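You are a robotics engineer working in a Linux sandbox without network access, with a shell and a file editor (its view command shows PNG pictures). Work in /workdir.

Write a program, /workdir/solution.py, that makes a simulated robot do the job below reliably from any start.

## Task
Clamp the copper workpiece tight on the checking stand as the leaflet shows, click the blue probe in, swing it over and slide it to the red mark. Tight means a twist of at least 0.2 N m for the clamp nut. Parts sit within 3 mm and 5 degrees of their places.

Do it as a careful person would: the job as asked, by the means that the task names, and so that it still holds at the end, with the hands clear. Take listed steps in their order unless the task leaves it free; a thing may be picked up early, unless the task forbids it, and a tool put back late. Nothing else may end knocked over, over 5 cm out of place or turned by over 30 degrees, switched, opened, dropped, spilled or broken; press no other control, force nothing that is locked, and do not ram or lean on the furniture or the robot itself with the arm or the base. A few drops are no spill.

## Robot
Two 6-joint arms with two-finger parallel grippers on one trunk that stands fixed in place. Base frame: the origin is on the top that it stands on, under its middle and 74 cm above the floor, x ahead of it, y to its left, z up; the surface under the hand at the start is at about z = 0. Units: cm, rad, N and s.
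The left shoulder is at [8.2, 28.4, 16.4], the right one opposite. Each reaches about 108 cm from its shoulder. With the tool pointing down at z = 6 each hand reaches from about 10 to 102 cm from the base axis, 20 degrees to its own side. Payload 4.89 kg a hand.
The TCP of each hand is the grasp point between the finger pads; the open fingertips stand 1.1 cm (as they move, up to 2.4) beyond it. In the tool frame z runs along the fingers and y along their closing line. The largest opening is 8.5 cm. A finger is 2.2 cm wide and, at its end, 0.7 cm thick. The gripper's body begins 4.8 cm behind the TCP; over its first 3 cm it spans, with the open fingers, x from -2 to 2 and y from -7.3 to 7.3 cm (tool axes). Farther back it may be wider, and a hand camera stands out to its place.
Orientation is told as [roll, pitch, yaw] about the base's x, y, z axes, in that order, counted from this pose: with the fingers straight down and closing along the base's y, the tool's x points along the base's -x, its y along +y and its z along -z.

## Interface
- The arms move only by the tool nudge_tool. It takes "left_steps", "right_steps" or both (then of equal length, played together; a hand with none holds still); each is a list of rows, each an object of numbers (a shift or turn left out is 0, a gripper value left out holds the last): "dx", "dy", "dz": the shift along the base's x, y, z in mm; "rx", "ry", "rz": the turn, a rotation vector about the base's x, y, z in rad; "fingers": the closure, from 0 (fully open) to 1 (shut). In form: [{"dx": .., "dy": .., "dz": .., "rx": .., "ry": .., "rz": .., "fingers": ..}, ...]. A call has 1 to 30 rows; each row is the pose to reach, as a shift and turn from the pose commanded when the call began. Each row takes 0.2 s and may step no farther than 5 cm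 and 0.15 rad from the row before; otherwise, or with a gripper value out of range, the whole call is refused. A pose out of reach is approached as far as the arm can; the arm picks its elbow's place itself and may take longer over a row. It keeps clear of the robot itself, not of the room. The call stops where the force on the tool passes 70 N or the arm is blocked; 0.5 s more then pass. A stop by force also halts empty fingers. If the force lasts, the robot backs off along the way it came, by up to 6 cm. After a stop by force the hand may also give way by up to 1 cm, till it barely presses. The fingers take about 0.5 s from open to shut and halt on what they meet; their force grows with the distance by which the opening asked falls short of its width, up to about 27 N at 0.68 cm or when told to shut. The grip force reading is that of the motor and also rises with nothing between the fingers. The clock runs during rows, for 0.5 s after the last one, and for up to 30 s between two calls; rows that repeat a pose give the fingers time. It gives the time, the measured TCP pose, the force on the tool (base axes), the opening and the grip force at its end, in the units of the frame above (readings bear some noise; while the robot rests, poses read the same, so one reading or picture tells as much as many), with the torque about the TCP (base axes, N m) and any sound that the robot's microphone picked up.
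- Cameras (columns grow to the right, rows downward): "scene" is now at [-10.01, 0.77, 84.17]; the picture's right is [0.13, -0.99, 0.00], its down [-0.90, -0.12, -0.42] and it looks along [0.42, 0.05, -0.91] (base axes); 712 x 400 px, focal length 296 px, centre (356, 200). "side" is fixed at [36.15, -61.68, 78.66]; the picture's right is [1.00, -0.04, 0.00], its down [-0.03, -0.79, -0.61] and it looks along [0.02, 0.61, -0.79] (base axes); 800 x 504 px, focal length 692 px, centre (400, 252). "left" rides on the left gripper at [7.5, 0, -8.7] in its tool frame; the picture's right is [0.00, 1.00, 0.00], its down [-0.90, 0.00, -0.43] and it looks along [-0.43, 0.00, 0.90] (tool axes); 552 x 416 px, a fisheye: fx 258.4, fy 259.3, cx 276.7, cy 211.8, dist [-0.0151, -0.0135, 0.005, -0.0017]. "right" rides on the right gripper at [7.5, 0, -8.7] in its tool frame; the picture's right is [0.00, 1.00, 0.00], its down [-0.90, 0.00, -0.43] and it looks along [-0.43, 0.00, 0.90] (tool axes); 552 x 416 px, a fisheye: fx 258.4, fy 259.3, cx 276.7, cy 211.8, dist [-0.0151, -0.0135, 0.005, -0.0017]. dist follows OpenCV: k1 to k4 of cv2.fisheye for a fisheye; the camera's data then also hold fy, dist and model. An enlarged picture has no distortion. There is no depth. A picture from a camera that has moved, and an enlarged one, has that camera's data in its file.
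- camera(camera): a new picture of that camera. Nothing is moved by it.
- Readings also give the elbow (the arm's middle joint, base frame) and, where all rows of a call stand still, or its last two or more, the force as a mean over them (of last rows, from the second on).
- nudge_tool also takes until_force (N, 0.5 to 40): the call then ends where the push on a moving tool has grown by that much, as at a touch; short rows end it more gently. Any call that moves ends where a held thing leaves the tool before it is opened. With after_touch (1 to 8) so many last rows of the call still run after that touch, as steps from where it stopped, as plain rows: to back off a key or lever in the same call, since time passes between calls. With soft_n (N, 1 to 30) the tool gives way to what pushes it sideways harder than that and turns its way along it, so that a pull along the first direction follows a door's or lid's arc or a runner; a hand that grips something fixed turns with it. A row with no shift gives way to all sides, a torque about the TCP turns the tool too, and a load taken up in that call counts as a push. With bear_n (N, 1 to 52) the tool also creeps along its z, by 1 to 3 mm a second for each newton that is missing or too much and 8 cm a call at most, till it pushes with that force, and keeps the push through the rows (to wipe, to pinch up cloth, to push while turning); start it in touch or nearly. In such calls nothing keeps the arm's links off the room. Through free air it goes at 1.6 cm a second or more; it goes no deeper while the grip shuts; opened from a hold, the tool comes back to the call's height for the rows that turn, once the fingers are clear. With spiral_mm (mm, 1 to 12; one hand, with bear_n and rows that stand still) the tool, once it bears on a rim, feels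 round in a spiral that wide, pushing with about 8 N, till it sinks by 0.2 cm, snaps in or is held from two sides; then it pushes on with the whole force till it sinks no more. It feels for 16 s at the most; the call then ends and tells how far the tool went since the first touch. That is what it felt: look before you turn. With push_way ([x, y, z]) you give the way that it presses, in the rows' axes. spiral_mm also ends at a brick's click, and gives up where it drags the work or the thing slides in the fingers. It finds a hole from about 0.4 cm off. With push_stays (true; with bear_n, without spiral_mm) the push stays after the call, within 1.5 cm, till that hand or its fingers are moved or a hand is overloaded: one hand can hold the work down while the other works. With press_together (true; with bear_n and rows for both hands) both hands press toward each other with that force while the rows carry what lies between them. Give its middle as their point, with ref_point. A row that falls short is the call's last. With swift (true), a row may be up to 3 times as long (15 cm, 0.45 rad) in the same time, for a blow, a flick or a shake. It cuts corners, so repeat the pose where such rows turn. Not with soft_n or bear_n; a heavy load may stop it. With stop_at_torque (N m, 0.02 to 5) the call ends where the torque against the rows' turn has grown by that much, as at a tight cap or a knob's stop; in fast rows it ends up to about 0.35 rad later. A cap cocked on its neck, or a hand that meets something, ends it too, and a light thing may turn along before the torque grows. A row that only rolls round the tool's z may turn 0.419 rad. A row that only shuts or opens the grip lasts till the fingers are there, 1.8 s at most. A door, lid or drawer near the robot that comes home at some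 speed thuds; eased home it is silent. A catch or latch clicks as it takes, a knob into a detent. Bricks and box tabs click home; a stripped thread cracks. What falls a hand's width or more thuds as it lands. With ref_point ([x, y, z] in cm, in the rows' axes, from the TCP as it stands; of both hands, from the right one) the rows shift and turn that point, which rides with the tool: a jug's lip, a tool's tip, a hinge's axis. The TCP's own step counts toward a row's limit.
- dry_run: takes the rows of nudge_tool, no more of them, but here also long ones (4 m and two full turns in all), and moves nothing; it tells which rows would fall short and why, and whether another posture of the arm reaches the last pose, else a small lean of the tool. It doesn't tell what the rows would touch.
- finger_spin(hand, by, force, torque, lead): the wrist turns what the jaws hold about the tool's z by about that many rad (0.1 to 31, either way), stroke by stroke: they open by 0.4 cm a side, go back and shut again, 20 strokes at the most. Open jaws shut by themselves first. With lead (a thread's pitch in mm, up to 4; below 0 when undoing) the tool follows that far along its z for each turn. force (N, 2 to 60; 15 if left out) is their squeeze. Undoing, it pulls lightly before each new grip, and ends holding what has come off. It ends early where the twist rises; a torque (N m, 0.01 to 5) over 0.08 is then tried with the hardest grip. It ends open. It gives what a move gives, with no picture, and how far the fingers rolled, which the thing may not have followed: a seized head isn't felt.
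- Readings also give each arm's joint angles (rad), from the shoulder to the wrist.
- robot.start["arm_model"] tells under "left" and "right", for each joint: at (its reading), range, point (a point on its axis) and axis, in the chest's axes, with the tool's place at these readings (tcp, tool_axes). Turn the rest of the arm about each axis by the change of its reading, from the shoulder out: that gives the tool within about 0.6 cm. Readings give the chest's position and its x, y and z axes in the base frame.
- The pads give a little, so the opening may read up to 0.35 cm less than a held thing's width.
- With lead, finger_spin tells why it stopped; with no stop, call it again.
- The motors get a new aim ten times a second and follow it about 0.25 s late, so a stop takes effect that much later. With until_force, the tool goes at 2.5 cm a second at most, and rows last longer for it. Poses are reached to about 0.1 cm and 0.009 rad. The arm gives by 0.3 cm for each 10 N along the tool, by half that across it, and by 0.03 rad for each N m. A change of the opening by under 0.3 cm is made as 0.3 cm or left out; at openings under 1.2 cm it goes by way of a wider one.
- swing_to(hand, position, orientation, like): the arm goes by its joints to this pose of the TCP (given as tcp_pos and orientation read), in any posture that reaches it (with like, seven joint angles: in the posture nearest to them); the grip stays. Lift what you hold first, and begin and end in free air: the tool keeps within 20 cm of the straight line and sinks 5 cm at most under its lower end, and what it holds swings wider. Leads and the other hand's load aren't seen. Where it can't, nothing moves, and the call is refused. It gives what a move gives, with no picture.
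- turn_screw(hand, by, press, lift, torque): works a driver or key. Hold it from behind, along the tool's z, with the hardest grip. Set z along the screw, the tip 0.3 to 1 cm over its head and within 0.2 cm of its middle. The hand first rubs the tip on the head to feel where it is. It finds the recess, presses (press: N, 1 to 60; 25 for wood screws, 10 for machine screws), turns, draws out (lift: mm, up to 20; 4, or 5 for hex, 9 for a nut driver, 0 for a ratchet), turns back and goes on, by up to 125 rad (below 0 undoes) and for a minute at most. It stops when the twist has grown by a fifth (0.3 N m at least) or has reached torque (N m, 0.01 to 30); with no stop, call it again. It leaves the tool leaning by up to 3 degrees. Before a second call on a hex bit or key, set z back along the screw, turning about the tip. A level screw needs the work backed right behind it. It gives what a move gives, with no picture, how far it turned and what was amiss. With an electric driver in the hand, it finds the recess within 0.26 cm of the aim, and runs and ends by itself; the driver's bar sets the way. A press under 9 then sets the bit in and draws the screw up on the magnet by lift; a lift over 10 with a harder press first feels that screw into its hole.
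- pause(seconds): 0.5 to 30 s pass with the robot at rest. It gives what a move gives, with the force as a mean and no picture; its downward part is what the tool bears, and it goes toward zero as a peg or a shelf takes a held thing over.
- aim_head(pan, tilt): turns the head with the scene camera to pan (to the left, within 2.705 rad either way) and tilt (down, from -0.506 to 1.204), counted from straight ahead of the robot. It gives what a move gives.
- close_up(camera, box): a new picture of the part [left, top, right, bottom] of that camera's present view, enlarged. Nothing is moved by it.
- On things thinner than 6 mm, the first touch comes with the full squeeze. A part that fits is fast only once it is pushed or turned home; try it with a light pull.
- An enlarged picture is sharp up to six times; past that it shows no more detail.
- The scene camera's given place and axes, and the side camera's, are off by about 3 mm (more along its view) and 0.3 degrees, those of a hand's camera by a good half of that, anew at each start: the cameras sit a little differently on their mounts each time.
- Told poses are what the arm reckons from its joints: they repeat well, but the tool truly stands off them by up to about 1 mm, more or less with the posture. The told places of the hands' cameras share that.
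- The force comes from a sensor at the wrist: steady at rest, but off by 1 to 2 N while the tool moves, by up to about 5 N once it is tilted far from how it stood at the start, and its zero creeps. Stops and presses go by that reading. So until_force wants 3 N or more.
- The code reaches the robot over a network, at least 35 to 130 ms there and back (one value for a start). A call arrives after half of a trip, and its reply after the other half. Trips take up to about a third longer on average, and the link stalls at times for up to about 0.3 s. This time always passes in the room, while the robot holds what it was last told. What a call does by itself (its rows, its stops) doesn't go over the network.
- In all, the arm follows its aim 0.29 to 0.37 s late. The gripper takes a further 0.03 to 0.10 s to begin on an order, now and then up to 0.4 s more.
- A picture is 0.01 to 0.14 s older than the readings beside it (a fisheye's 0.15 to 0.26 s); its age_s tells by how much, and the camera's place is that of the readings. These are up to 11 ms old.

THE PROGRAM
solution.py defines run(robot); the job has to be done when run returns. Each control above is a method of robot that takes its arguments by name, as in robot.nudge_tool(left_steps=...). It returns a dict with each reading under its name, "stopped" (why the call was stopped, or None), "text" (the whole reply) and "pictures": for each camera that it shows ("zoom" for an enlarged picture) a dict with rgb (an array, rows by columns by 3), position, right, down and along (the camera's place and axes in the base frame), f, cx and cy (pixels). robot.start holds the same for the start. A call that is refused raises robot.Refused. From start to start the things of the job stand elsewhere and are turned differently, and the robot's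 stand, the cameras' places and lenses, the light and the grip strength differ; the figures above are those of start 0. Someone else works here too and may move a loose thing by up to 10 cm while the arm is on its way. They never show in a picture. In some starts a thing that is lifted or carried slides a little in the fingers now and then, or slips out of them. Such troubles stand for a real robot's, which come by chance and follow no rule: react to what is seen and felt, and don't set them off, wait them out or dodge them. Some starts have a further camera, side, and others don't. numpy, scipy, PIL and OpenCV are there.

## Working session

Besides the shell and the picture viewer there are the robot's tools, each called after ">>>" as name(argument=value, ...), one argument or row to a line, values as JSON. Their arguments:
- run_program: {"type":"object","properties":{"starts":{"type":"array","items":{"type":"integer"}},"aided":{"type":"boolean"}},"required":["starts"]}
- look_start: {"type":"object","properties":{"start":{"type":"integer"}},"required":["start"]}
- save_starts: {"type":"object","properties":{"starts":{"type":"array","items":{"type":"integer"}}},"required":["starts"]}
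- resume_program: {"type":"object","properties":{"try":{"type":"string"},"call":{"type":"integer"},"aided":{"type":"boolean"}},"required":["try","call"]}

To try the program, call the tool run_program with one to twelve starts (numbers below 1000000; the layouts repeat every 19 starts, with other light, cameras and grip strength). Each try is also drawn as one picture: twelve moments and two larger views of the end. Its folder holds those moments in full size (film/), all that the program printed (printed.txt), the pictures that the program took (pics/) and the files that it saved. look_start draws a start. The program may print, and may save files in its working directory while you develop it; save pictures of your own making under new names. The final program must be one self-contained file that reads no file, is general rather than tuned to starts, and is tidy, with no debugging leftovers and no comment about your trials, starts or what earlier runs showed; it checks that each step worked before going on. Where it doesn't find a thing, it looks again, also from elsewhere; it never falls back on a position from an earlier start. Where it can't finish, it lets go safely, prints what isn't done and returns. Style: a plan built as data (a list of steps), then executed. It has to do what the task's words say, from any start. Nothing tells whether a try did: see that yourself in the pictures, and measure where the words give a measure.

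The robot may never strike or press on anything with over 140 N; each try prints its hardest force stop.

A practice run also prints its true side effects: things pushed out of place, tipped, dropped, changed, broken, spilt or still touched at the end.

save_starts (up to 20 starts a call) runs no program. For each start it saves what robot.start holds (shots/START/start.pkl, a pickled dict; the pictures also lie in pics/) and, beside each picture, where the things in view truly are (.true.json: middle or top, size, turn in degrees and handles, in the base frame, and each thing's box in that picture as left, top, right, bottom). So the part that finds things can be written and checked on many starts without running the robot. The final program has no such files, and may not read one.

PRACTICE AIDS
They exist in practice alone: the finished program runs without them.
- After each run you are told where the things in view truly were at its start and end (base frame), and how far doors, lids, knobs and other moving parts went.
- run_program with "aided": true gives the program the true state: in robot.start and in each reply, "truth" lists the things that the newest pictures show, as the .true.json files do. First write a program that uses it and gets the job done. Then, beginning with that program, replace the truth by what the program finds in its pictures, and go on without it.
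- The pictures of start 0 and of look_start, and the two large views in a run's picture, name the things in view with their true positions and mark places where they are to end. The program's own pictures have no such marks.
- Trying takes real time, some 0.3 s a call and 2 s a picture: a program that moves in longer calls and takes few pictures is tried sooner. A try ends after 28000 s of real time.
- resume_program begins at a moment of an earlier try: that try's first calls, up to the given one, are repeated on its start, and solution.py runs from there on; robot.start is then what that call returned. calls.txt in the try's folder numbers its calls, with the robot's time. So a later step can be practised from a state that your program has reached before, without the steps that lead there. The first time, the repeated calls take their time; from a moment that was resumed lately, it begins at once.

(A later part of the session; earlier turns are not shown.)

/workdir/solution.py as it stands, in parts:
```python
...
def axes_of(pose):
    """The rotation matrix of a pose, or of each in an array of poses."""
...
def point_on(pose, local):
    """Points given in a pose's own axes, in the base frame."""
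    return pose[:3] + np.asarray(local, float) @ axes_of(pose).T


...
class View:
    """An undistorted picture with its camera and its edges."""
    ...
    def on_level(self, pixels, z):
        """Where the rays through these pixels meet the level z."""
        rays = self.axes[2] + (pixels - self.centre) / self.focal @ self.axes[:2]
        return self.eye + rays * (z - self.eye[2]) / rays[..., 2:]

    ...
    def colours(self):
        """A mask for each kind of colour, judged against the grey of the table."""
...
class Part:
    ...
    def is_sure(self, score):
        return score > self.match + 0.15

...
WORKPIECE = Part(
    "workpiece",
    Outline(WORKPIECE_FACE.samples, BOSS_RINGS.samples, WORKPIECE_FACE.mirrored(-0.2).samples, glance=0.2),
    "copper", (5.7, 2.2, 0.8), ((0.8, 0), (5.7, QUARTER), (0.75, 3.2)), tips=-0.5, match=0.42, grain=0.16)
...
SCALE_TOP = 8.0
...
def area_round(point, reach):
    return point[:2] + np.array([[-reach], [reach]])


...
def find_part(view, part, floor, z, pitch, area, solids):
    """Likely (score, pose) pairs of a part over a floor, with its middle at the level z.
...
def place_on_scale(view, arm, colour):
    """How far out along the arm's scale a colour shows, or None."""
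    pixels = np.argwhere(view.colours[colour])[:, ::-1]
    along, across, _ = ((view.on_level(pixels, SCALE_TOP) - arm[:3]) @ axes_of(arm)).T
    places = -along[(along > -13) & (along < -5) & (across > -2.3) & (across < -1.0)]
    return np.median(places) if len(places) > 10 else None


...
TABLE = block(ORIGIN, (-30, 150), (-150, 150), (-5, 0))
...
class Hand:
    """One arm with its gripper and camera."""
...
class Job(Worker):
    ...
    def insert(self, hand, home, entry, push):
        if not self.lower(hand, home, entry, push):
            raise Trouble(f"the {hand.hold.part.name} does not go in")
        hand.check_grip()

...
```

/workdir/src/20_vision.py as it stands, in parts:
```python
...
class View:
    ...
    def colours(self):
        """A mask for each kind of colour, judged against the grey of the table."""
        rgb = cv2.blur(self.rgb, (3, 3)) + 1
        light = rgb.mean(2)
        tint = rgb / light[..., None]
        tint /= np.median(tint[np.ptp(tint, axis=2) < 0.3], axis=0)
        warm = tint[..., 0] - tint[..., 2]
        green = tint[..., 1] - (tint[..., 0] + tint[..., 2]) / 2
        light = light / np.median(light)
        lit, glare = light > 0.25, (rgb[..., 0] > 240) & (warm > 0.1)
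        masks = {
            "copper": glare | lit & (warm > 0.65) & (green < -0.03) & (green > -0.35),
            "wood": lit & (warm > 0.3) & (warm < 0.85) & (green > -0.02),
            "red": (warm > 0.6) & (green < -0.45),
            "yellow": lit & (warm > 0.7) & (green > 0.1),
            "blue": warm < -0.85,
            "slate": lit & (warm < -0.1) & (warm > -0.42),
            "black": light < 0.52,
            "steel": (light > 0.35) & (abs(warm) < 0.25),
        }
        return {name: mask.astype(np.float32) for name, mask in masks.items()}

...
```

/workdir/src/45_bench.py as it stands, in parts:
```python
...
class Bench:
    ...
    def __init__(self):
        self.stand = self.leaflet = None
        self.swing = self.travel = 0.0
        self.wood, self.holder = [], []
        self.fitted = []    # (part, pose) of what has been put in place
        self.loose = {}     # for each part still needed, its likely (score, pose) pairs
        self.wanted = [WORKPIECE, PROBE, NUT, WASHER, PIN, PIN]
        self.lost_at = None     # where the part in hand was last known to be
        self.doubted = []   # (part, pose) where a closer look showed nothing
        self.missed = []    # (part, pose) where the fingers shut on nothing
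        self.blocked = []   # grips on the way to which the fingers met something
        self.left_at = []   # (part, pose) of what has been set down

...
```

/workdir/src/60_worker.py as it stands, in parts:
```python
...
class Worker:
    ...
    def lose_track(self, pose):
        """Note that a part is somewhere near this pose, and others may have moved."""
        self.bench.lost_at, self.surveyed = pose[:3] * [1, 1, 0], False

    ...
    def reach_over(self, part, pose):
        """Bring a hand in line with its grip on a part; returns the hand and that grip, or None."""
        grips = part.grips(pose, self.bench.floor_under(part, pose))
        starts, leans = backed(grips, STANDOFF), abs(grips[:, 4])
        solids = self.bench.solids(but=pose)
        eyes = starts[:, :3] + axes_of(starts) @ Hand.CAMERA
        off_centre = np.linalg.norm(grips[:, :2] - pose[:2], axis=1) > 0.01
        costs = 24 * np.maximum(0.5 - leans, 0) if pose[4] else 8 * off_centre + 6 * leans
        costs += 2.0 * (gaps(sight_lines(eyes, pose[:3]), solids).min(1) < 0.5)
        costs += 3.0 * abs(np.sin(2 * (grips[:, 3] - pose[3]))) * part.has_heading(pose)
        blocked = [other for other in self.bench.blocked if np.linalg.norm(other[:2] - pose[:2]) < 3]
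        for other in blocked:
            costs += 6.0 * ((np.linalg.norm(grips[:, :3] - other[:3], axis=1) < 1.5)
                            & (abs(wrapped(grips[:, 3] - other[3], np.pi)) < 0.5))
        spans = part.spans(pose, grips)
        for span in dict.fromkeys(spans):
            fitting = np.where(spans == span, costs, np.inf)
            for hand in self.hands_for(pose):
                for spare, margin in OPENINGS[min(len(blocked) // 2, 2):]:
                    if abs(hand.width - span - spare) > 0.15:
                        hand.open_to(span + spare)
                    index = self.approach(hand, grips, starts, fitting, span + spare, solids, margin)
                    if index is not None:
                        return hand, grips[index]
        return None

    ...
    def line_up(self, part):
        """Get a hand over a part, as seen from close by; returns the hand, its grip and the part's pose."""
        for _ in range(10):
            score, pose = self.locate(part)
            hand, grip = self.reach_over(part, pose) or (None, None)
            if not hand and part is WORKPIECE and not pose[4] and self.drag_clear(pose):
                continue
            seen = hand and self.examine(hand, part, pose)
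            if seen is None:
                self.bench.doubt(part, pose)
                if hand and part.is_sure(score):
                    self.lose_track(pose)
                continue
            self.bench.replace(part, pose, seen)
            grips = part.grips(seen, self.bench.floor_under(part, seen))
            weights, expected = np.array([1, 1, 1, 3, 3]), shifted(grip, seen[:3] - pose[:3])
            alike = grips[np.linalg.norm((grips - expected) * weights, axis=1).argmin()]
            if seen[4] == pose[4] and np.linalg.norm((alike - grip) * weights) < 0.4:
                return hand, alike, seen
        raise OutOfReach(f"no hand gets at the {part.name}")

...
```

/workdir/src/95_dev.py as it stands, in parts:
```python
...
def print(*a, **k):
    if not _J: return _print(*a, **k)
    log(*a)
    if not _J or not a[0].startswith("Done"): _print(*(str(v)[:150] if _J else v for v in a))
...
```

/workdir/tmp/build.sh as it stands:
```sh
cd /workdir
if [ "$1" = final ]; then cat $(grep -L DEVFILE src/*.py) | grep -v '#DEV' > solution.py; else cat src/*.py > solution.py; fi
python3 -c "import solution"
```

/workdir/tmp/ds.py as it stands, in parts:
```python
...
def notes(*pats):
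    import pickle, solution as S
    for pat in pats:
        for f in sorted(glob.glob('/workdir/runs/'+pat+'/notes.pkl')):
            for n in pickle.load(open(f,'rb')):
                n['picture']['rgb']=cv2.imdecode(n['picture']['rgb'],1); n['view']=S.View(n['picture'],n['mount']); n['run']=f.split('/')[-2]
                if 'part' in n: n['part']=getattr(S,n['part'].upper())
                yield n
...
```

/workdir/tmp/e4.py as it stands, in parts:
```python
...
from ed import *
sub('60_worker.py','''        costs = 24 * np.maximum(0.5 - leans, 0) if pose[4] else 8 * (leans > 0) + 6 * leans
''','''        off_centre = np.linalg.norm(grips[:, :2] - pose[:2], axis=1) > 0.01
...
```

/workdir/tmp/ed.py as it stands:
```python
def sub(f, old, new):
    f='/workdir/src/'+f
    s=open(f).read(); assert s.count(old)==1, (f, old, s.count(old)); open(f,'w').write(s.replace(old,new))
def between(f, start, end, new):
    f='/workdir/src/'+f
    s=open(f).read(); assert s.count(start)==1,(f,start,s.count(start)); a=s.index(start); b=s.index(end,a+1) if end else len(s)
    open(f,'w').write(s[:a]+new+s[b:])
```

View /workdir/runs/068_start615/film.png

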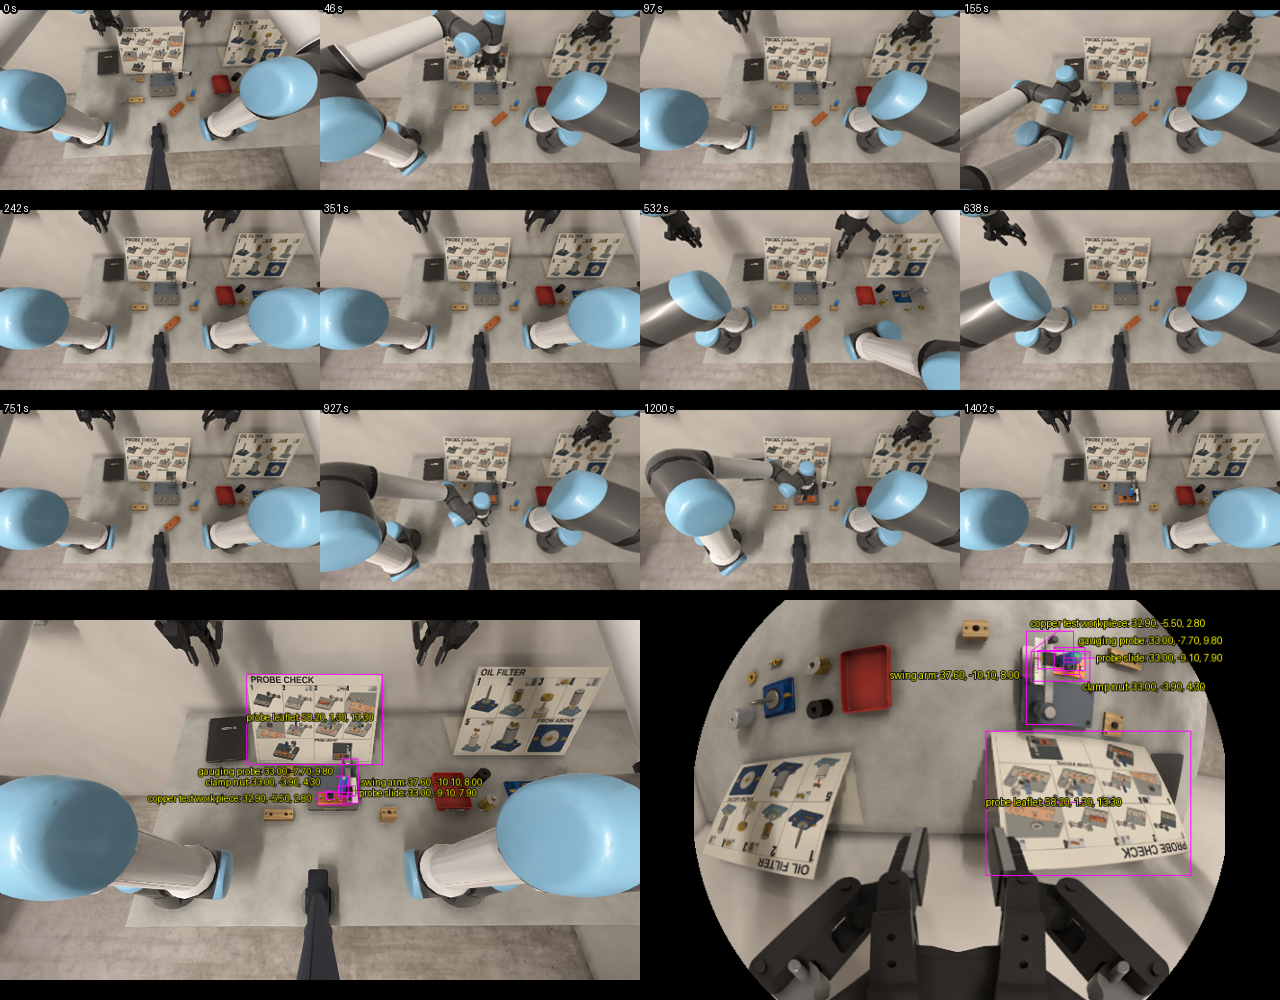

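```bash
cd /workdir; ls runs/068_start615; ls runs/068_start615/pics | wc -l; grep -n close_up runs/068_start615/calls.txt | cut -c1-150 | head -70; sed -n 1,3p runs/068_start615/calls.txt | cut -c1-300
```

```text
calls.txt
film
film.png
pics
printed.txt
solution.py
286
8:8 7.0 s close_up
14:14 18.3 s close_up
18:18 23.8 s close_up
22:22 28.9 s close_up
26:26 33.9 s close_up
34:34 47.6 s close_up
38:38 53.1 s close_up
42:42 58.2 s close_up
46:46 63.2 s close_up
55:55 75.8 s close_up
56:56 75.9 s close_up
57:57 75.9 s close_up
58:58 76.0 s close_up
59:59 76.0 s close_up
60:60 76.1 s close_up
61:61 76.2 s close_up
69:69 102.1 s close_up
80:80 119.2 s close_up
85:85 126.7 s close_up
99:99 144.9 s close_up
105:105 151.7 s close_up
116:116 168.5 s close_up
121:121 177.3 s close_up
131:131 194.3 s close_up
141:141 209.1 s close_up
160:160 242.2 s close_up
161:161 242.2 s close_up
162:162 242.3 s close_up
163:163 242.4 s close_up
164:164 242.4 s close_up
165:165 242.5 s close_up
166:166 242.6 s close_up
174:174 267.6 s close_up
181:181 281.3 s close_up
190:190 297.6 s close_up
191:191 297.7 s close_up
192:192 297.8 s close_up
193:193 297.8 s close_up
194:194 297.9 s close_up
195:195 298.0 s close_up
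196:196 298.0 s close_up
204:204 321.6 s close_up
211:211 335.8 s close_up
220:220 351.5 s close_up
221:221 351.6 s close_up
222:222 351.6 s close_up
223:223 351.7 s close_up
224:224 351.7 s close_up
225:225 351.8 s close_up
226:226 351.8 s close_up
234:234 376.1 s close_up
241:241 389.8 s close_up
246:246 396.5 s close_up
251:251 402.5 s close_up
260:260 419.5 s close_up
261:261 419.5 s close_up
262:262 419.6 s close_up
263:263 419.6 s close_up
264:264 419.7 s close_up
265:265 419.8 s close_up
266:266 419.8 s close_up
274:274 444.9 s close_up
281:281 457.7 s close_up
286:286 463.1 s close_up
295:295 478.8 s close_up
296:296 478.9 s close_up
297:297 479.0 s close_up
298:298 479.0 s close_up
299:299 479.1 s close_up
300:300 479.1 s close_up
1 1.4 s nudge_tool
2 2.5 s nudge_tool
3 3.6 s nudge_tool
```

```bash
cd /workdir; ls runs/068_start615/pics | grep -v json | head -80 | tr '\n' ' '; echo; sed -n 132,182p runs/068_start615/calls.txt | tr '\n' ';'; cat tmp/mont.py
```

```text
000_left.png 000_right.png 000_scene.png 000_side.png 008_scene.png 009_zoom.png 016_zoom.png 021_zoom.png 026_zoom.png 031_zoom.png 041_zoom.png 046_zoom.png 051_zoom.png 056_zoom.png 066_scene.png 067_zoom.png 068_zoom.png 069_zoom.png 070_zoom.png 071_zoom.png 072_zoom.png 073_zoom.png 083_zoom.png 097_zoom.png 103_zoom.png 119_zoom.png 126_zoom.png 139_zoom.png 145_zoom.png 156_zoom.png 167_zoom.png 188_scene.png 189_zoom.png 190_zoom.png 191_zoom.png 192_zoom.png 193_zoom.png 194_zoom.png 195_zoom.png 204_zoom.png 212_zoom.png 221_scene.png 222_zoom.png 223_zoom.png 224_zoom.png 225_zoom.png 226_zoom.png 227_zoom.png 228_zoom.png 237_zoom.png 245_zoom.png 254_scene.png 255_zoom.png 256_zoom.png 257_zoom.png 258_zoom.png 259_zoom.png 260_zoom.png 261_zoom.png 270_zoom.png 277_zoom.png 283_zoom.png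 288_zoom.png 297_scene.png 298_zoom.png 299_zoom.png 300_zoom.png 301_zoom.png 302_zoom.png 303_zoom.png 304_zoom.png 313_zoom.png 320_zoom.png 325_zoom.png 334_scene.png 335_zoom.png 336_zoom.png 337_zoom.png 338_zoom.png 339_zoom.png 
132 194.6 s dry_run;133 199.3 s nudge_tool;134 200.6 s nudge_tool;135 201.7 s nudge_tool;136 201.8 s dry_run;137 201.9 s dry_run;138 206.6 s nudge_tool;139 207.9 s nudge_tool;140 209.0 s pause;141 209.1 s close_up;142 217.1 s nudge_tool;143 218.1 s nudge_tool;144 219.0 s nudge_tool;145 219.9 s nudge_tool;146 224.6 s nudge_tool;147 226.0 s nudge_tool;148 227.2 s nudge_tool;149 228.7 s nudge_tool;150 229.8 s pause;151 230.9 s pause;152 232.4 s nudge_tool;153 232.4 s dry_run;154 236.8 s nudge_tool;155 236.8 s dry_run;156 240.0 s nudge_tool;157 241.0 s aim_head;158 242.1 s pause;159 242.1 s camera;160 242.2 s close_up;161 242.2 s close_up;162 242.3 s close_up;163 242.4 s close_up;164 242.4 s close_up;165 242.5 s close_up;166 242.6 s close_up;167 258.1 s dry_run;168 261.2 s nudge_tool;169 262.4 s nudge_tool;170 262.5 s dry_run;171 262.5 s dry_run;172 266.4 s nudge_tool;173 267.5 s pause;174 267.6 s close_up;175 273.5 s nudge_tool;176 273.7 s dry_run;177 273.8 s dry_run;178 278.5 s nudge_tool;179 280.2 s nudge_tool;180 281.2 s pause;181 281.3 s close_up;182 284.8 s dry_run;import sys,glob,cv2,numpy as np
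# mont.py out cols size files...
out,cols,size=sys.argv[1],int(sys.argv[2]),int(sys.argv[3])
ims=[]
for f in sys.argv[4:]:
    im=cv2.imread(f); s=size/max(im.shape[:2]); im=cv2.resize(im,None,fx=s,fy=s,interpolation=cv2.INTER_AREA if s<1 else cv2.INTER_CUBIC)
    cv2.putText(im,f.split('/')[-1][:-4],(4,14),0,.45,(0,255,255),1); ims.append(im)
H=max(i.shape[0] for i in ims);W=max(i.shape[1] for i in ims)
ims=[cv2.copyMakeBorder(i,0,H-i.shape[0],0,W-i.shape[1],0) for i in ims]
while len(ims)%cols: ims.append(ims[0]*0)
cv2.imwrite(out,np.vstack([np.hstack(ims[i:i+cols]) for i in range(0,len(ims),cols)]))
```

```bash
cd /workdir; P=runs/068_start615/pics; python3 tmp/mont.py tmp/m.png 4 400 $P/167_zoom.png $P/189_zoom.png $P/204_zoom.png $P/212_zoom.png $P/237_zoom.png $P/245_zoom.png $P/270_zoom.png $P/277_zoom.png $P/283_zoom.png $P/288_zoom.png $P/313_zoom.png $P/320_zoom.png; cat $P/212_zoom.json
```

```text
{"position": [21.57, -14.49, 18.35], "right": [-0.7645, -0.6447, -0.0019], "down": [-0.582, 0.6889, 0.432], "along": [-0.2772, 0.3314, -0.9019], "f": 548.0, "cx": 280.9, "cy": 303.8, "age_s": 0.204}
```

View /workdir/tmp/m.png

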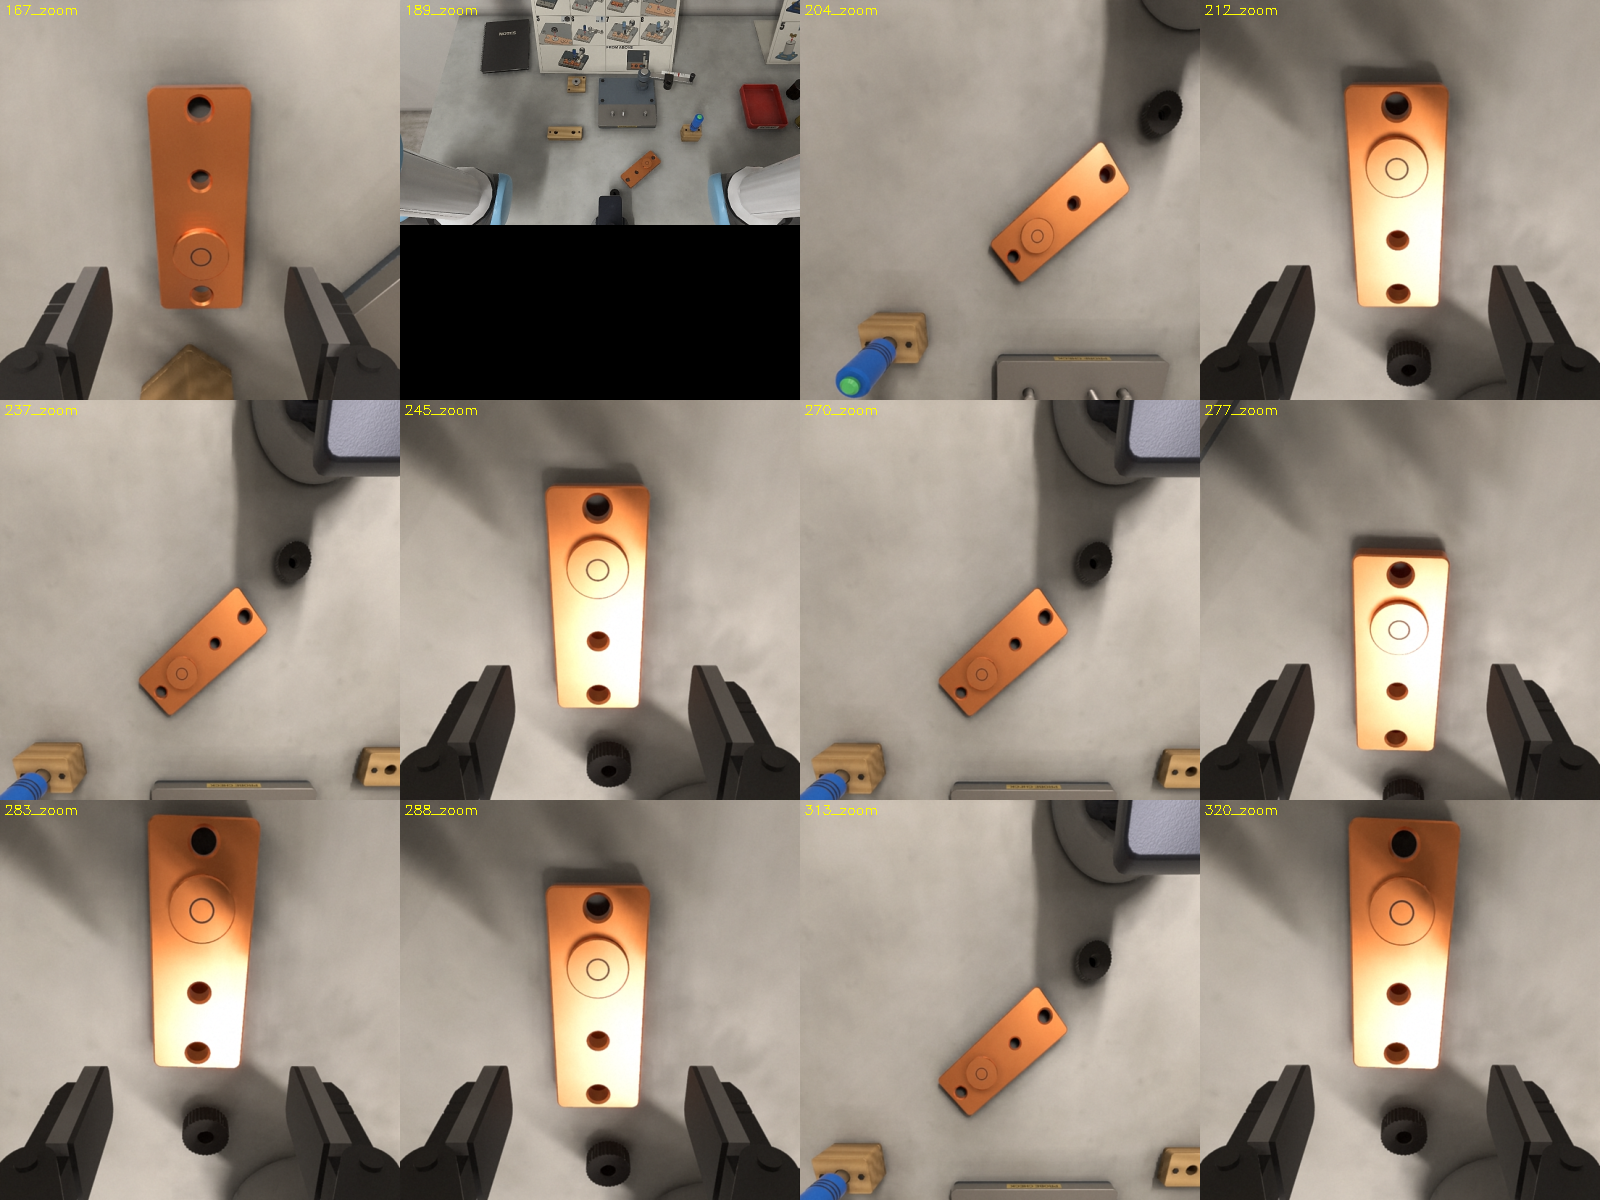

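```bash
cd /workdir; cat > tmp/t_615.py <<'E'
import sys,json,numpy as np,cv2
sys.path.insert(0,'/workdir')
from solution import *
np.set_printoptions(precision=2,suppress=True)
def load(p):
    d=json.load(open(p+'.json')); d={k:(np.array(v) if isinstance(v,list) else v) for k,v in d.items()}
    d['rgb']=cv2.imread(p+'.png')[...,::-1]; return View(d)
ims=[]
for n in ('204','212','245','277','283','320'):
    v=load(f'runs/068_start615/pics/{n}_zoom')
    f=find_part(v,WORKPIECE,TABLE,0.8,0,area_round(np.array([16.5,-8.5]),3),[])
    print(n,[(round(float(s),2),p) for s,p in f[:2]], v.rgb[300:330,270:290].mean((0,1)))
    ims.append(cv2.resize(np.hstack([v.rgb[...,::-1].astype(np.uint8),np.dstack([v.colours['copper']*255]*3).astype(np.uint8)]),(500,250)))
cv2.imwrite('tmp/m.png',np.vstack([np.hstack(ims[:3]),np.hstack(ims[3:])]))
E
python3 tmp/t_615.py
```

```text
204 [(0.89, array([17.04, -8.61,  0.8 , -0.86,  0.  ])), (0.89, array([17.04, -8.6 ,  0.8 ,  5.42,  0.  ]))] [146.78 110.68  86.7 ]
212 [(0.35, array([ 18.95, -10.86,   0.8 ,   2.29,   0.  ])), (0.32, array([17.35, -8.98,  0.8 ,  2.27,  0.  ]))] [207.56 188.35 164.57]
245 [(0.35, array([ 18.94, -10.85,   0.8 ,   2.29,   0.  ])), (0.32, array([17.42, -8.97,  0.8 ,  2.29,  0.  ]))] [214.32 196.56 183.75]
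277 [] [240.54 233.32 221.12]
283 [(0.9, array([16.81, -8.41,  0.8 , -0.87,  0.  ])), (0.9, array([16.81, -8.41,  0.8 , -0.88,  0.  ]))] [254.65 254.6  251.91]
320 [(0.93, array([16.82, -8.37,  0.8 , -0.87,  0.  ])), (0.92, array([16.81, -8.38,  0.8 ,  5.41,  0.  ]))] [254.62 254.6  252.33]
```

View /workdir/tmp/m.png

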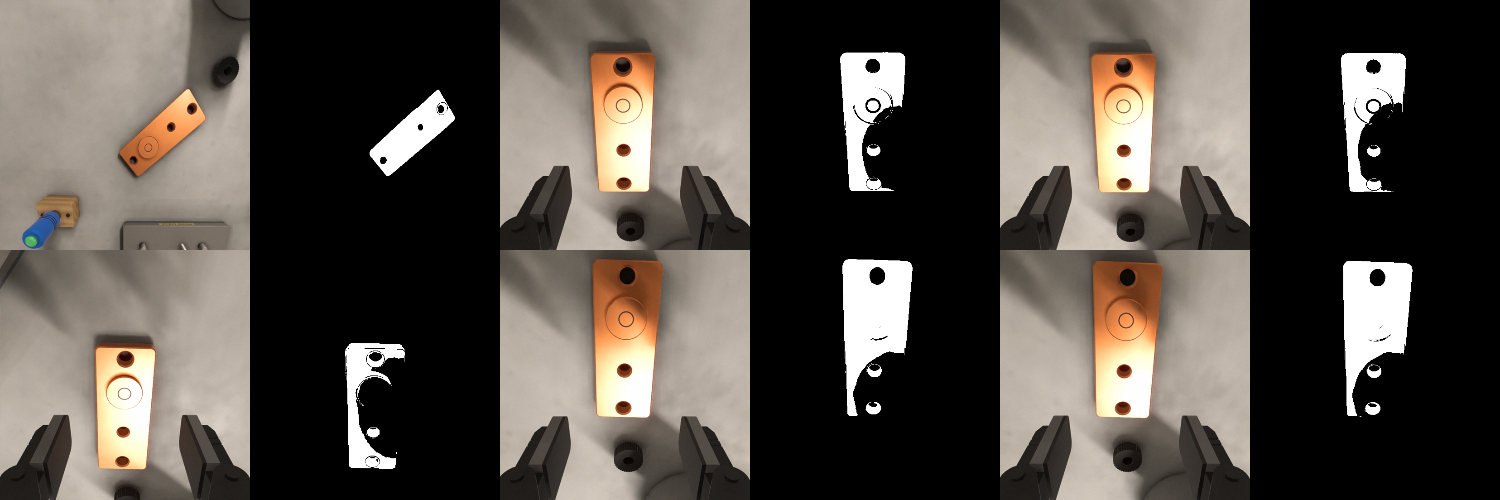

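```bash
cd /workdir; python3 - <<'E'
import sys; sys.path.insert(0,'tmp')
from ed import *
sub('20_vision.py','''        lit, glare = light > 0.25, (rgb[..., 0] > 240) & (warm > 0.1)
''','''        lit, glare = light > 0.25, rgb[..., 0] > np.where(warm > 0.1, 240, 251)
''')
sub('20_vision.py','''            "steel": (light > 0.35) & (abs(warm) < 0.25),
''','''            "steel": (light > 0.35) & (warm < 0.25) & (glare | (warm > -0.25)),
''')
sub('45_bench.py','''        self.missed = []    #''','''        self.blind = []     # places from which that look was taken
        self.missed = []    #''')
sub('60_worker.py','''        blocked = [other for other in self.bench.blocked''','''        costs += 3.0 * sum(np.linalg.norm(eyes - eye, axis=1) < 4 for eye in self.bench.blind)
        blocked = [other for other in self.bench.blocked''')
sub('60_worker.py','''                if hand and part.is_sure(score):
                    self.lose_track(pose)
''','''                if hand and part.is_sure(score):
                    self.bench.blind.append(point_on(hand.pose, Hand.CAMERA))
                    self.lose_track(pose)
''')
E
sh tmp/build.sh final; python3 tmp/t_615.py
cat > tmp/t_glare.py <<'E'
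import sys,json,glob,numpy as np,cv2,importlib.util,time
sys.path.insert(0,'/workdir'); sys.path.insert(0,'/workdir/tmp')
import solution as N, final_A as O
from multiprocessing import Pool
np.set_printoptions(precision=2,suppress=True)
def load(p):
    d=json.load(open(p+'.json')); d={k:(np.array(v) if isinstance(v,list) else v) for k,v in d.items()}
    d['rgb']=cv2.imread(p+'.png')[...,::-1]; return d
def one(r):
    out=[]
    for f in sorted(glob.glob(r+'/pics/*_zoom.png')):
        d=load(f[:-4])
        if (d['rgb'][...,0]>250).mean()<0.003: continue
        a,b=N.View(d).colours,O.View(d).colours
        out.append((float((a['copper']-b['copper']).mean()),float((a['steel']-b['steel']).mean()),f))
    return out
runs=sorted(glob.glob('runs/068_*')+glob.glob('runs/059_*')+glob.glob('runs/052_*'))
with Pool(4) as p: R=sum(p.map(one,runs),[])
print(len(R))
R.sort(reverse=True)
for r in R[:25]: print(r)
R.sort(key=lambda r:-r[1])
for r in R[:8]: print(r)
E
nproc; time python3 tmp/t_glare.py
```

```text
204 [(0.89, array([17.04, -8.61,  0.8 , -0.86,  0.  ])), (0.89, array([17.04, -8.6 ,  0.8 ,  5.42,  0.  ]))] [146.78 110.68  86.7 ]
212 [(1.05, array([16.84, -8.37,  0.8 , -0.87,  0.  ])), (1.05, array([16.84, -8.37,  0.8 ,  5.42,  0.  ]))] [207.56 188.35 164.57]
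245 [(1.03, array([16.84, -8.36,  0.8 , -0.87,  0.  ])), (1.04, array([16.84, -8.36,  0.8 ,  5.41,  0.  ]))] [214.32 196.56 183.75]
277 [(1.07, array([16.84, -8.36,  0.8 , -0.87,  0.  ])), (1.06, array([16.83, -8.37,  0.8 , -0.87,  0.  ]))] [240.54 233.32 221.12]
283 [(0.9, array([16.81, -8.41,  0.8 , -0.87,  0.  ])), (0.9, array([16.81, -8.41,  0.8 , -0.88,  0.  ]))] [254.65 254.6  251.91]
320 [(0.93, array([16.82, -8.37,  0.8 , -0.87,  0.  ])), (0.51, array([16.84, -8.37,  0.8 ,  2.27,  0.  ]))] [254.62 254.6  252.33]
2
182
(0.1504870355129242, 0.0, 'runs/068_start619/pics/084_zoom.png')
(0.10068788379430771, 0.0, 'runs/052_start311/pics/248_zoom.png')
(0.07076703757047653, 0.0, 'runs/068_start619/pics/046_zoom.png')
(0.04764623939990997, 0.0, 'runs/068_start615/pics/277_zoom.png')
(0.04440703243017197, 0.0, 'runs/068_start619/pics/166_zoom.png')
(0.0434027761220932, 0.0, 'runs/068_start615/pics/245_zoom.png')
(0.04198172688484192, 0.0, 'runs/068_start615/pics/325_zoom.png')
(0.03896240144968033, 0.0, 'runs/068_start615/pics/288_zoom.png')
(0.03698015213012695, 0.0, 'runs/068_start615/pics/562_zoom.png')
(0.036441922187805176, 0.0, 'runs/068_start615/pics/212_zoom.png')
(0.0359988696873188, 0.0, 'runs/068_start615/pics/320_zoom.png')
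(0.03569365665316582, 0.0, 'runs/068_start615/pics/441_zoom.png')
(0.03548033535480499, 0.0, 'runs/052_start315/pics/240_zoom.png')
(0.03546064347028732, 0.0, 'runs/068_start615/pics/283_zoom.png')
(0.031162219122052193, 0.0, 'runs/059_start408/pics/280_zoom.png')
(0.030979635193943977, 0.0, 'runs/059_start408/pics/069_zoom.png')
(0.030629726126790047, 0.0, 'runs/052_start317/pics/342_zoom.png')
(0.030495168641209602, 0.0, 'runs/068_start615/pics/357_zoom.png')
(0.02936292253434658, 0.0, 'runs/068_start609/pics/318_zoom.png')
(0.024551695212721825, 0.0, 'runs/068_start619/pics/051_zoom.png')
(0.021322332322597504, 0.0, 'runs/052_start310/pics/412_zoom.png')
(0.02076113224029541, 0.0, 'runs/068_start619/pics/357_zoom.png')
(0.020190086215734482, 0.0, 'runs/052_start319/pics/184_zoom.png')
(0.0193269532173872, 0.0, 'runs/068_start619/pics/041_zoom.png')
(0.01892656460404396, 0.0, 'runs/068_start615/pics/470_zoom.png')
(0.1504870355129242, 0.0, 'runs/068_start619/pics/084_zoom.png')
(0.10068788379430771, 0.0, 'runs/052_start311/pics/248_zoom.png')
(0.07076703757047653, 0.0, 'runs/068_start619/pics/046_zoom.png')
(0.04764623939990997, 0.0, 'runs/068_start615/pics/277_zoom.png')
(0.04440703243017197, 0.0, 'runs/068_start619/pics/166_zoom.png')
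(0.0434027761220932, 0.0, 'runs/068_start615/pics/245_zoom.png')
(0.04198172688484192, 0.0, 'runs/068_start615/pics/325_zoom.png')
(0.03896240144968033, 0.0, 'runs/068_start615/pics/288_zoom.png')
real	0m28.813s
user	0m50.228s
sys	0m2.060s
```

```bash
cd /workdir; python3 - <<'E'
import sys; sys.path.insert(0,'tmp')
from ed import *
sub('20_vision.py','''            "steel": (light > 0.35) & (warm < 0.25) & (glare | (warm > -0.25)),
''','''            "steel": (light > 0.35) & (abs(warm) < 0.25),
''')
E
sh tmp/build.sh final; python3 tmp/mont.py tmp/m.png 4 330 runs/068_start619/pics/{084,046,166,357}_zoom.png runs/052_start311/pics/248_zoom.png runs/052_start317/pics/342_zoom.png runs/068_start609/pics/318_zoom.png runs/052_start310/pics/412_zoom.png
```

```text
(no output)
```

View /workdir/tmp/m.png

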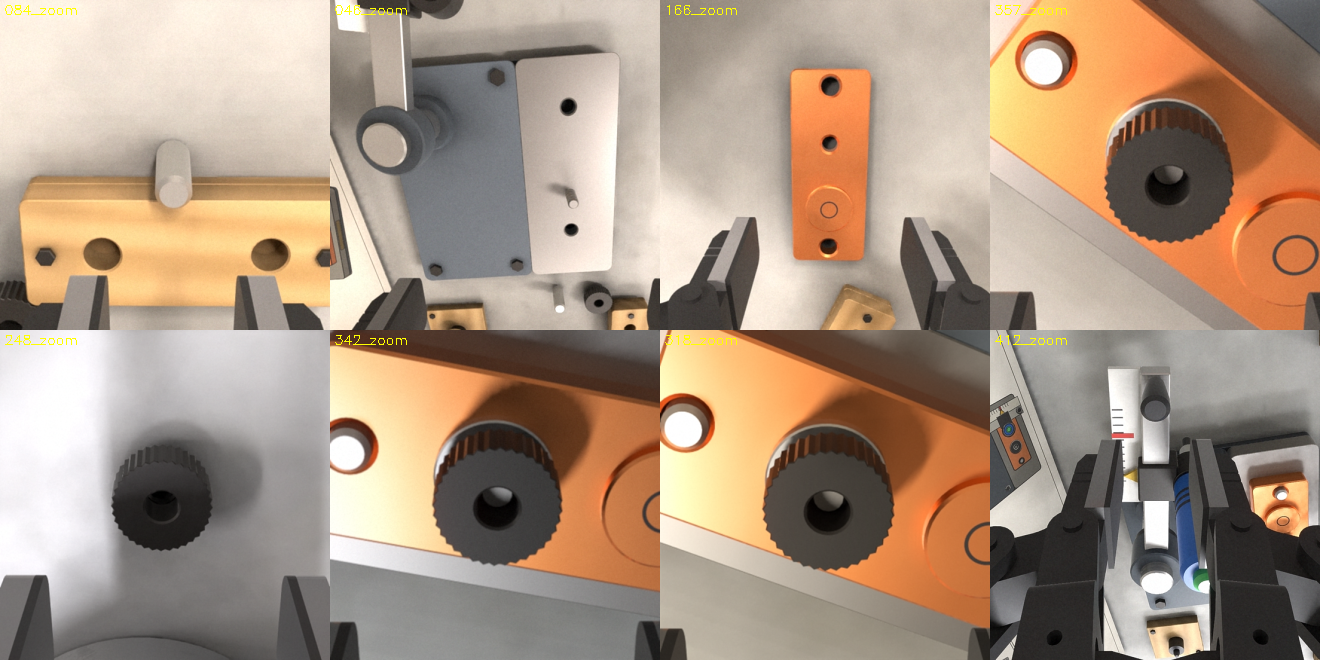

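```bash
cd /workdir; cat > tmp/t_marg.py <<'E'
import sys,json,glob,numpy as np,cv2,pickle
sys.path.insert(0,'/workdir')
from solution import *
from multiprocessing import Pool
np.set_printoptions(precision=2,suppress=True)
def one(r):
    out=[]
    try: N=pickle.load(open(r+'/notes.pkl','rb'))
    except Exception: return out
    for n in N:
        if n['kind']!='swing' or 'stand' not in n: continue
        if abs(n['frame'][3]-n['stand'][3])>0.1 or abs(abs(n['hand'][3])-1.57)>0.2: continue
        pic=dict(n['picture']); pic['rgb']=cv2.imdecode(pic['rgb'],1)
        v=View(pic,n['mount']); arm=n['frame']
        rgb=cv2.blur(v.rgb,(3,3))+1; light=rgb.mean(2); tint=rgb/light[...,None]
        tint/=np.median(tint[np.ptp(tint,axis=2)<0.3],axis=0)
        warm=tint[...,0]-tint[...,2]; green=tint[...,1]-(tint[...,0]+tint[...,2])/2
        px=np.argwhere(np.ones(warm.shape))[:,::-1]
        al,ac,_=((v.on_level(px,SCALE_TOP)-arm[:3])@axes_of(arm)).T
        m=((al>-13)&(al<-5)&(ac>-2.3)&(ac<-1)).reshape(warm.shape)
        red=m&(green<-0.15)&(warm>0.25); yel=m&(green>0.03)&(warm>0.35)
        out.append((int(v.colours['red'][m].sum()),int(v.colours['yellow'][m].sum()),round(float(np.median(warm[red])),2),round(float(np.median(green[red])),2),round(float(np.median(warm[yel])),2),round(float(np.median(green[yel])),2),r,n['call']))
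    return out
runs=sorted(glob.glob('runs/0[456]*'))
with Pool(2) as p: R=sum(p.map(one,runs),[])
print(len(R))
for k in (0,1,2,4,5):
    R.sort(key=lambda r:r[k]); print(k); [print('  ',r) for r in R[:4]]
R.sort(key=lambda r:-r[3]); [print('g ',r) for r in R[:4]]
E
time python3 tmp/t_marg.py 2>&1 | grep -v Warn
```

```text
142
0
   (34, 297, 1.03, -0.42, 0.94, 0.22, 'runs/059_start401', 347)
   (36, 285, 1.1, -0.42, 0.92, 0.22, 'runs/043_start61', 779)
   (37, 316, 0.93, -0.42, 0.93, 0.23, 'runs/052_start317', 403)
   (39, 314, 1.01, -0.44, 0.93, 0.22, 'runs/040_start47', 521)
1
   (36, 285, 1.1, -0.42, 0.92, 0.22, 'runs/043_start61', 779)
   (57, 285, 1.15, -0.5, 0.97, 0.24, 'runs/052_start311', 523)
   (53, 287, 1.22, -0.46, 1.04, 0.24, 'runs/052_start315', 394)
   (50, 293, 1.11, -0.47, 0.95, 0.23, 'runs/061_start503', 687)
2
   (102, 293, 0.86, -0.42, 0.91, 0.22, 'runs/043_start61', 766)
   (104, 305, 0.87, -0.43, 0.92, 0.22, 'runs/040_start47', 511)
   (99, 320, 0.87, -0.43, 0.89, 0.21, 'runs/045_start210', 432)
   (95, 302, 0.89, -0.42, 0.94, 0.23, 'runs/059_start401', 336)
4
   (99, 320, 0.87, -0.43, 0.89, 0.21, 'runs/045_start210', 432)
   (102, 293, 0.86, -0.42, 0.91, 0.22, 'runs/043_start61', 766)
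   (105, 303, 0.91, -0.43, 0.91, 0.21, 'runs/059_start408', 386)
   (116, 314, 0.92, -0.45, 0.91, 0.23, 'runs/047_start200', 349)
5
   (99, 320, 0.87, -0.43, 0.89, 0.21, 'runs/045_start210', 432)
   (105, 303, 0.91, -0.43, 0.91, 0.21, 'runs/059_start408', 386)
   (52, 312, 1.06, -0.45, 0.91, 0.21, 'runs/045_start206', 369)
   (40, 310, 1.05, -0.42, 0.92, 0.21, 'runs/043_start61', 773)
g  (43, 306, 1.0, -0.4, 0.94, 0.23, 'runs/061_start503', 697)
g  (41, 315, 1.06, -0.41, 0.96, 0.21, 'runs/045_start208', 407)
g  (40, 296, 1.07, -0.41, 0.94, 0.22, 'runs/059_start408', 397)
g  (40, 310, 1.05, -0.42, 0.92, 0.21, 'runs/043_start61', 773)
real	0m30.961s
user	0m53.643s
sys	0m4.070s
```

```bash
cd /workdir; python3 - <<'E'
import sys; sys.path.insert(0,'tmp')
from ed import *
sub('20_vision.py','''(warm > 0.6) & (green < -0.45)''','''(warm > 0.55) & (green < -0.33)''')
sub('20_vision.py','''lit & (warm > 0.7) & (green > 0.1)''','''lit & (warm > 0.6) & (green > 0.1)''')
E
sh tmp/build.sh final
cat > tmp/t_marg2.py <<'E'
import sys,json,glob,numpy as np,cv2,pickle
sys.path.insert(0,'/workdir'); sys.path.insert(0,'/workdir/tmp')
import solution as S, final_A as O
from multiprocessing import Pool
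np.set_printoptions(precision=3,suppress=True)
def one(r):
    out=[]
    try: N=pickle.load(open(r+'/notes.pkl','rb'))
    except Exception: return out
    for n in N:
        if n['kind']!='swing' or 'stand' not in n: continue
        if abs(n['frame'][3]-n['stand'][3])>0.1 or abs(abs(n['hand'][3])-1.57)>0.2: continue
        pic=dict(n['picture']); pic['rgb']=cv2.imdecode(pic['rgb'],1)
        row=[]
        for M in (O,S):
            v=M.View(pic,n['mount'])
            row+=[M.place_on_scale(v,n['frame'],c) or np.nan for c in ('red','yellow')]
        out.append(row)
    return out
with Pool(2) as p: R=np.array(sum(p.map(one,sorted(glob.glob('runs/0[456]*'))),[]))
print(len(R), np.isnan(R).sum(0)); d=R[:,2:]-R[:,:2]
print('mark old',R[:,0].mean(),R[:,0].std(),'new',R[:,2].mean(),R[:,2].std(),R[:,2].min(),R[:,2].max())
print(d.mean(0),d.std(0),abs(d).max(0))
E
python3 tmp/t_marg2.py
```

```text
142 [0 0 0 0]
mark old 9.998814528318194 0.029747161295037395 new 10.005010286560806 0.032945207833766046 9.950669291667152 10.056778668369098
[ 0.006 -0.002] [0.013 0.009] [0.038 0.036]
```

```bash
cd /workdir; sh tmp/build.sh final; awk 'length>110' solution.py; cp solution.py tmp/final_B.py; md5sum solution.py
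```

```text
26c40bf1a631caf09437aebbd9c7308d  solution.py
```

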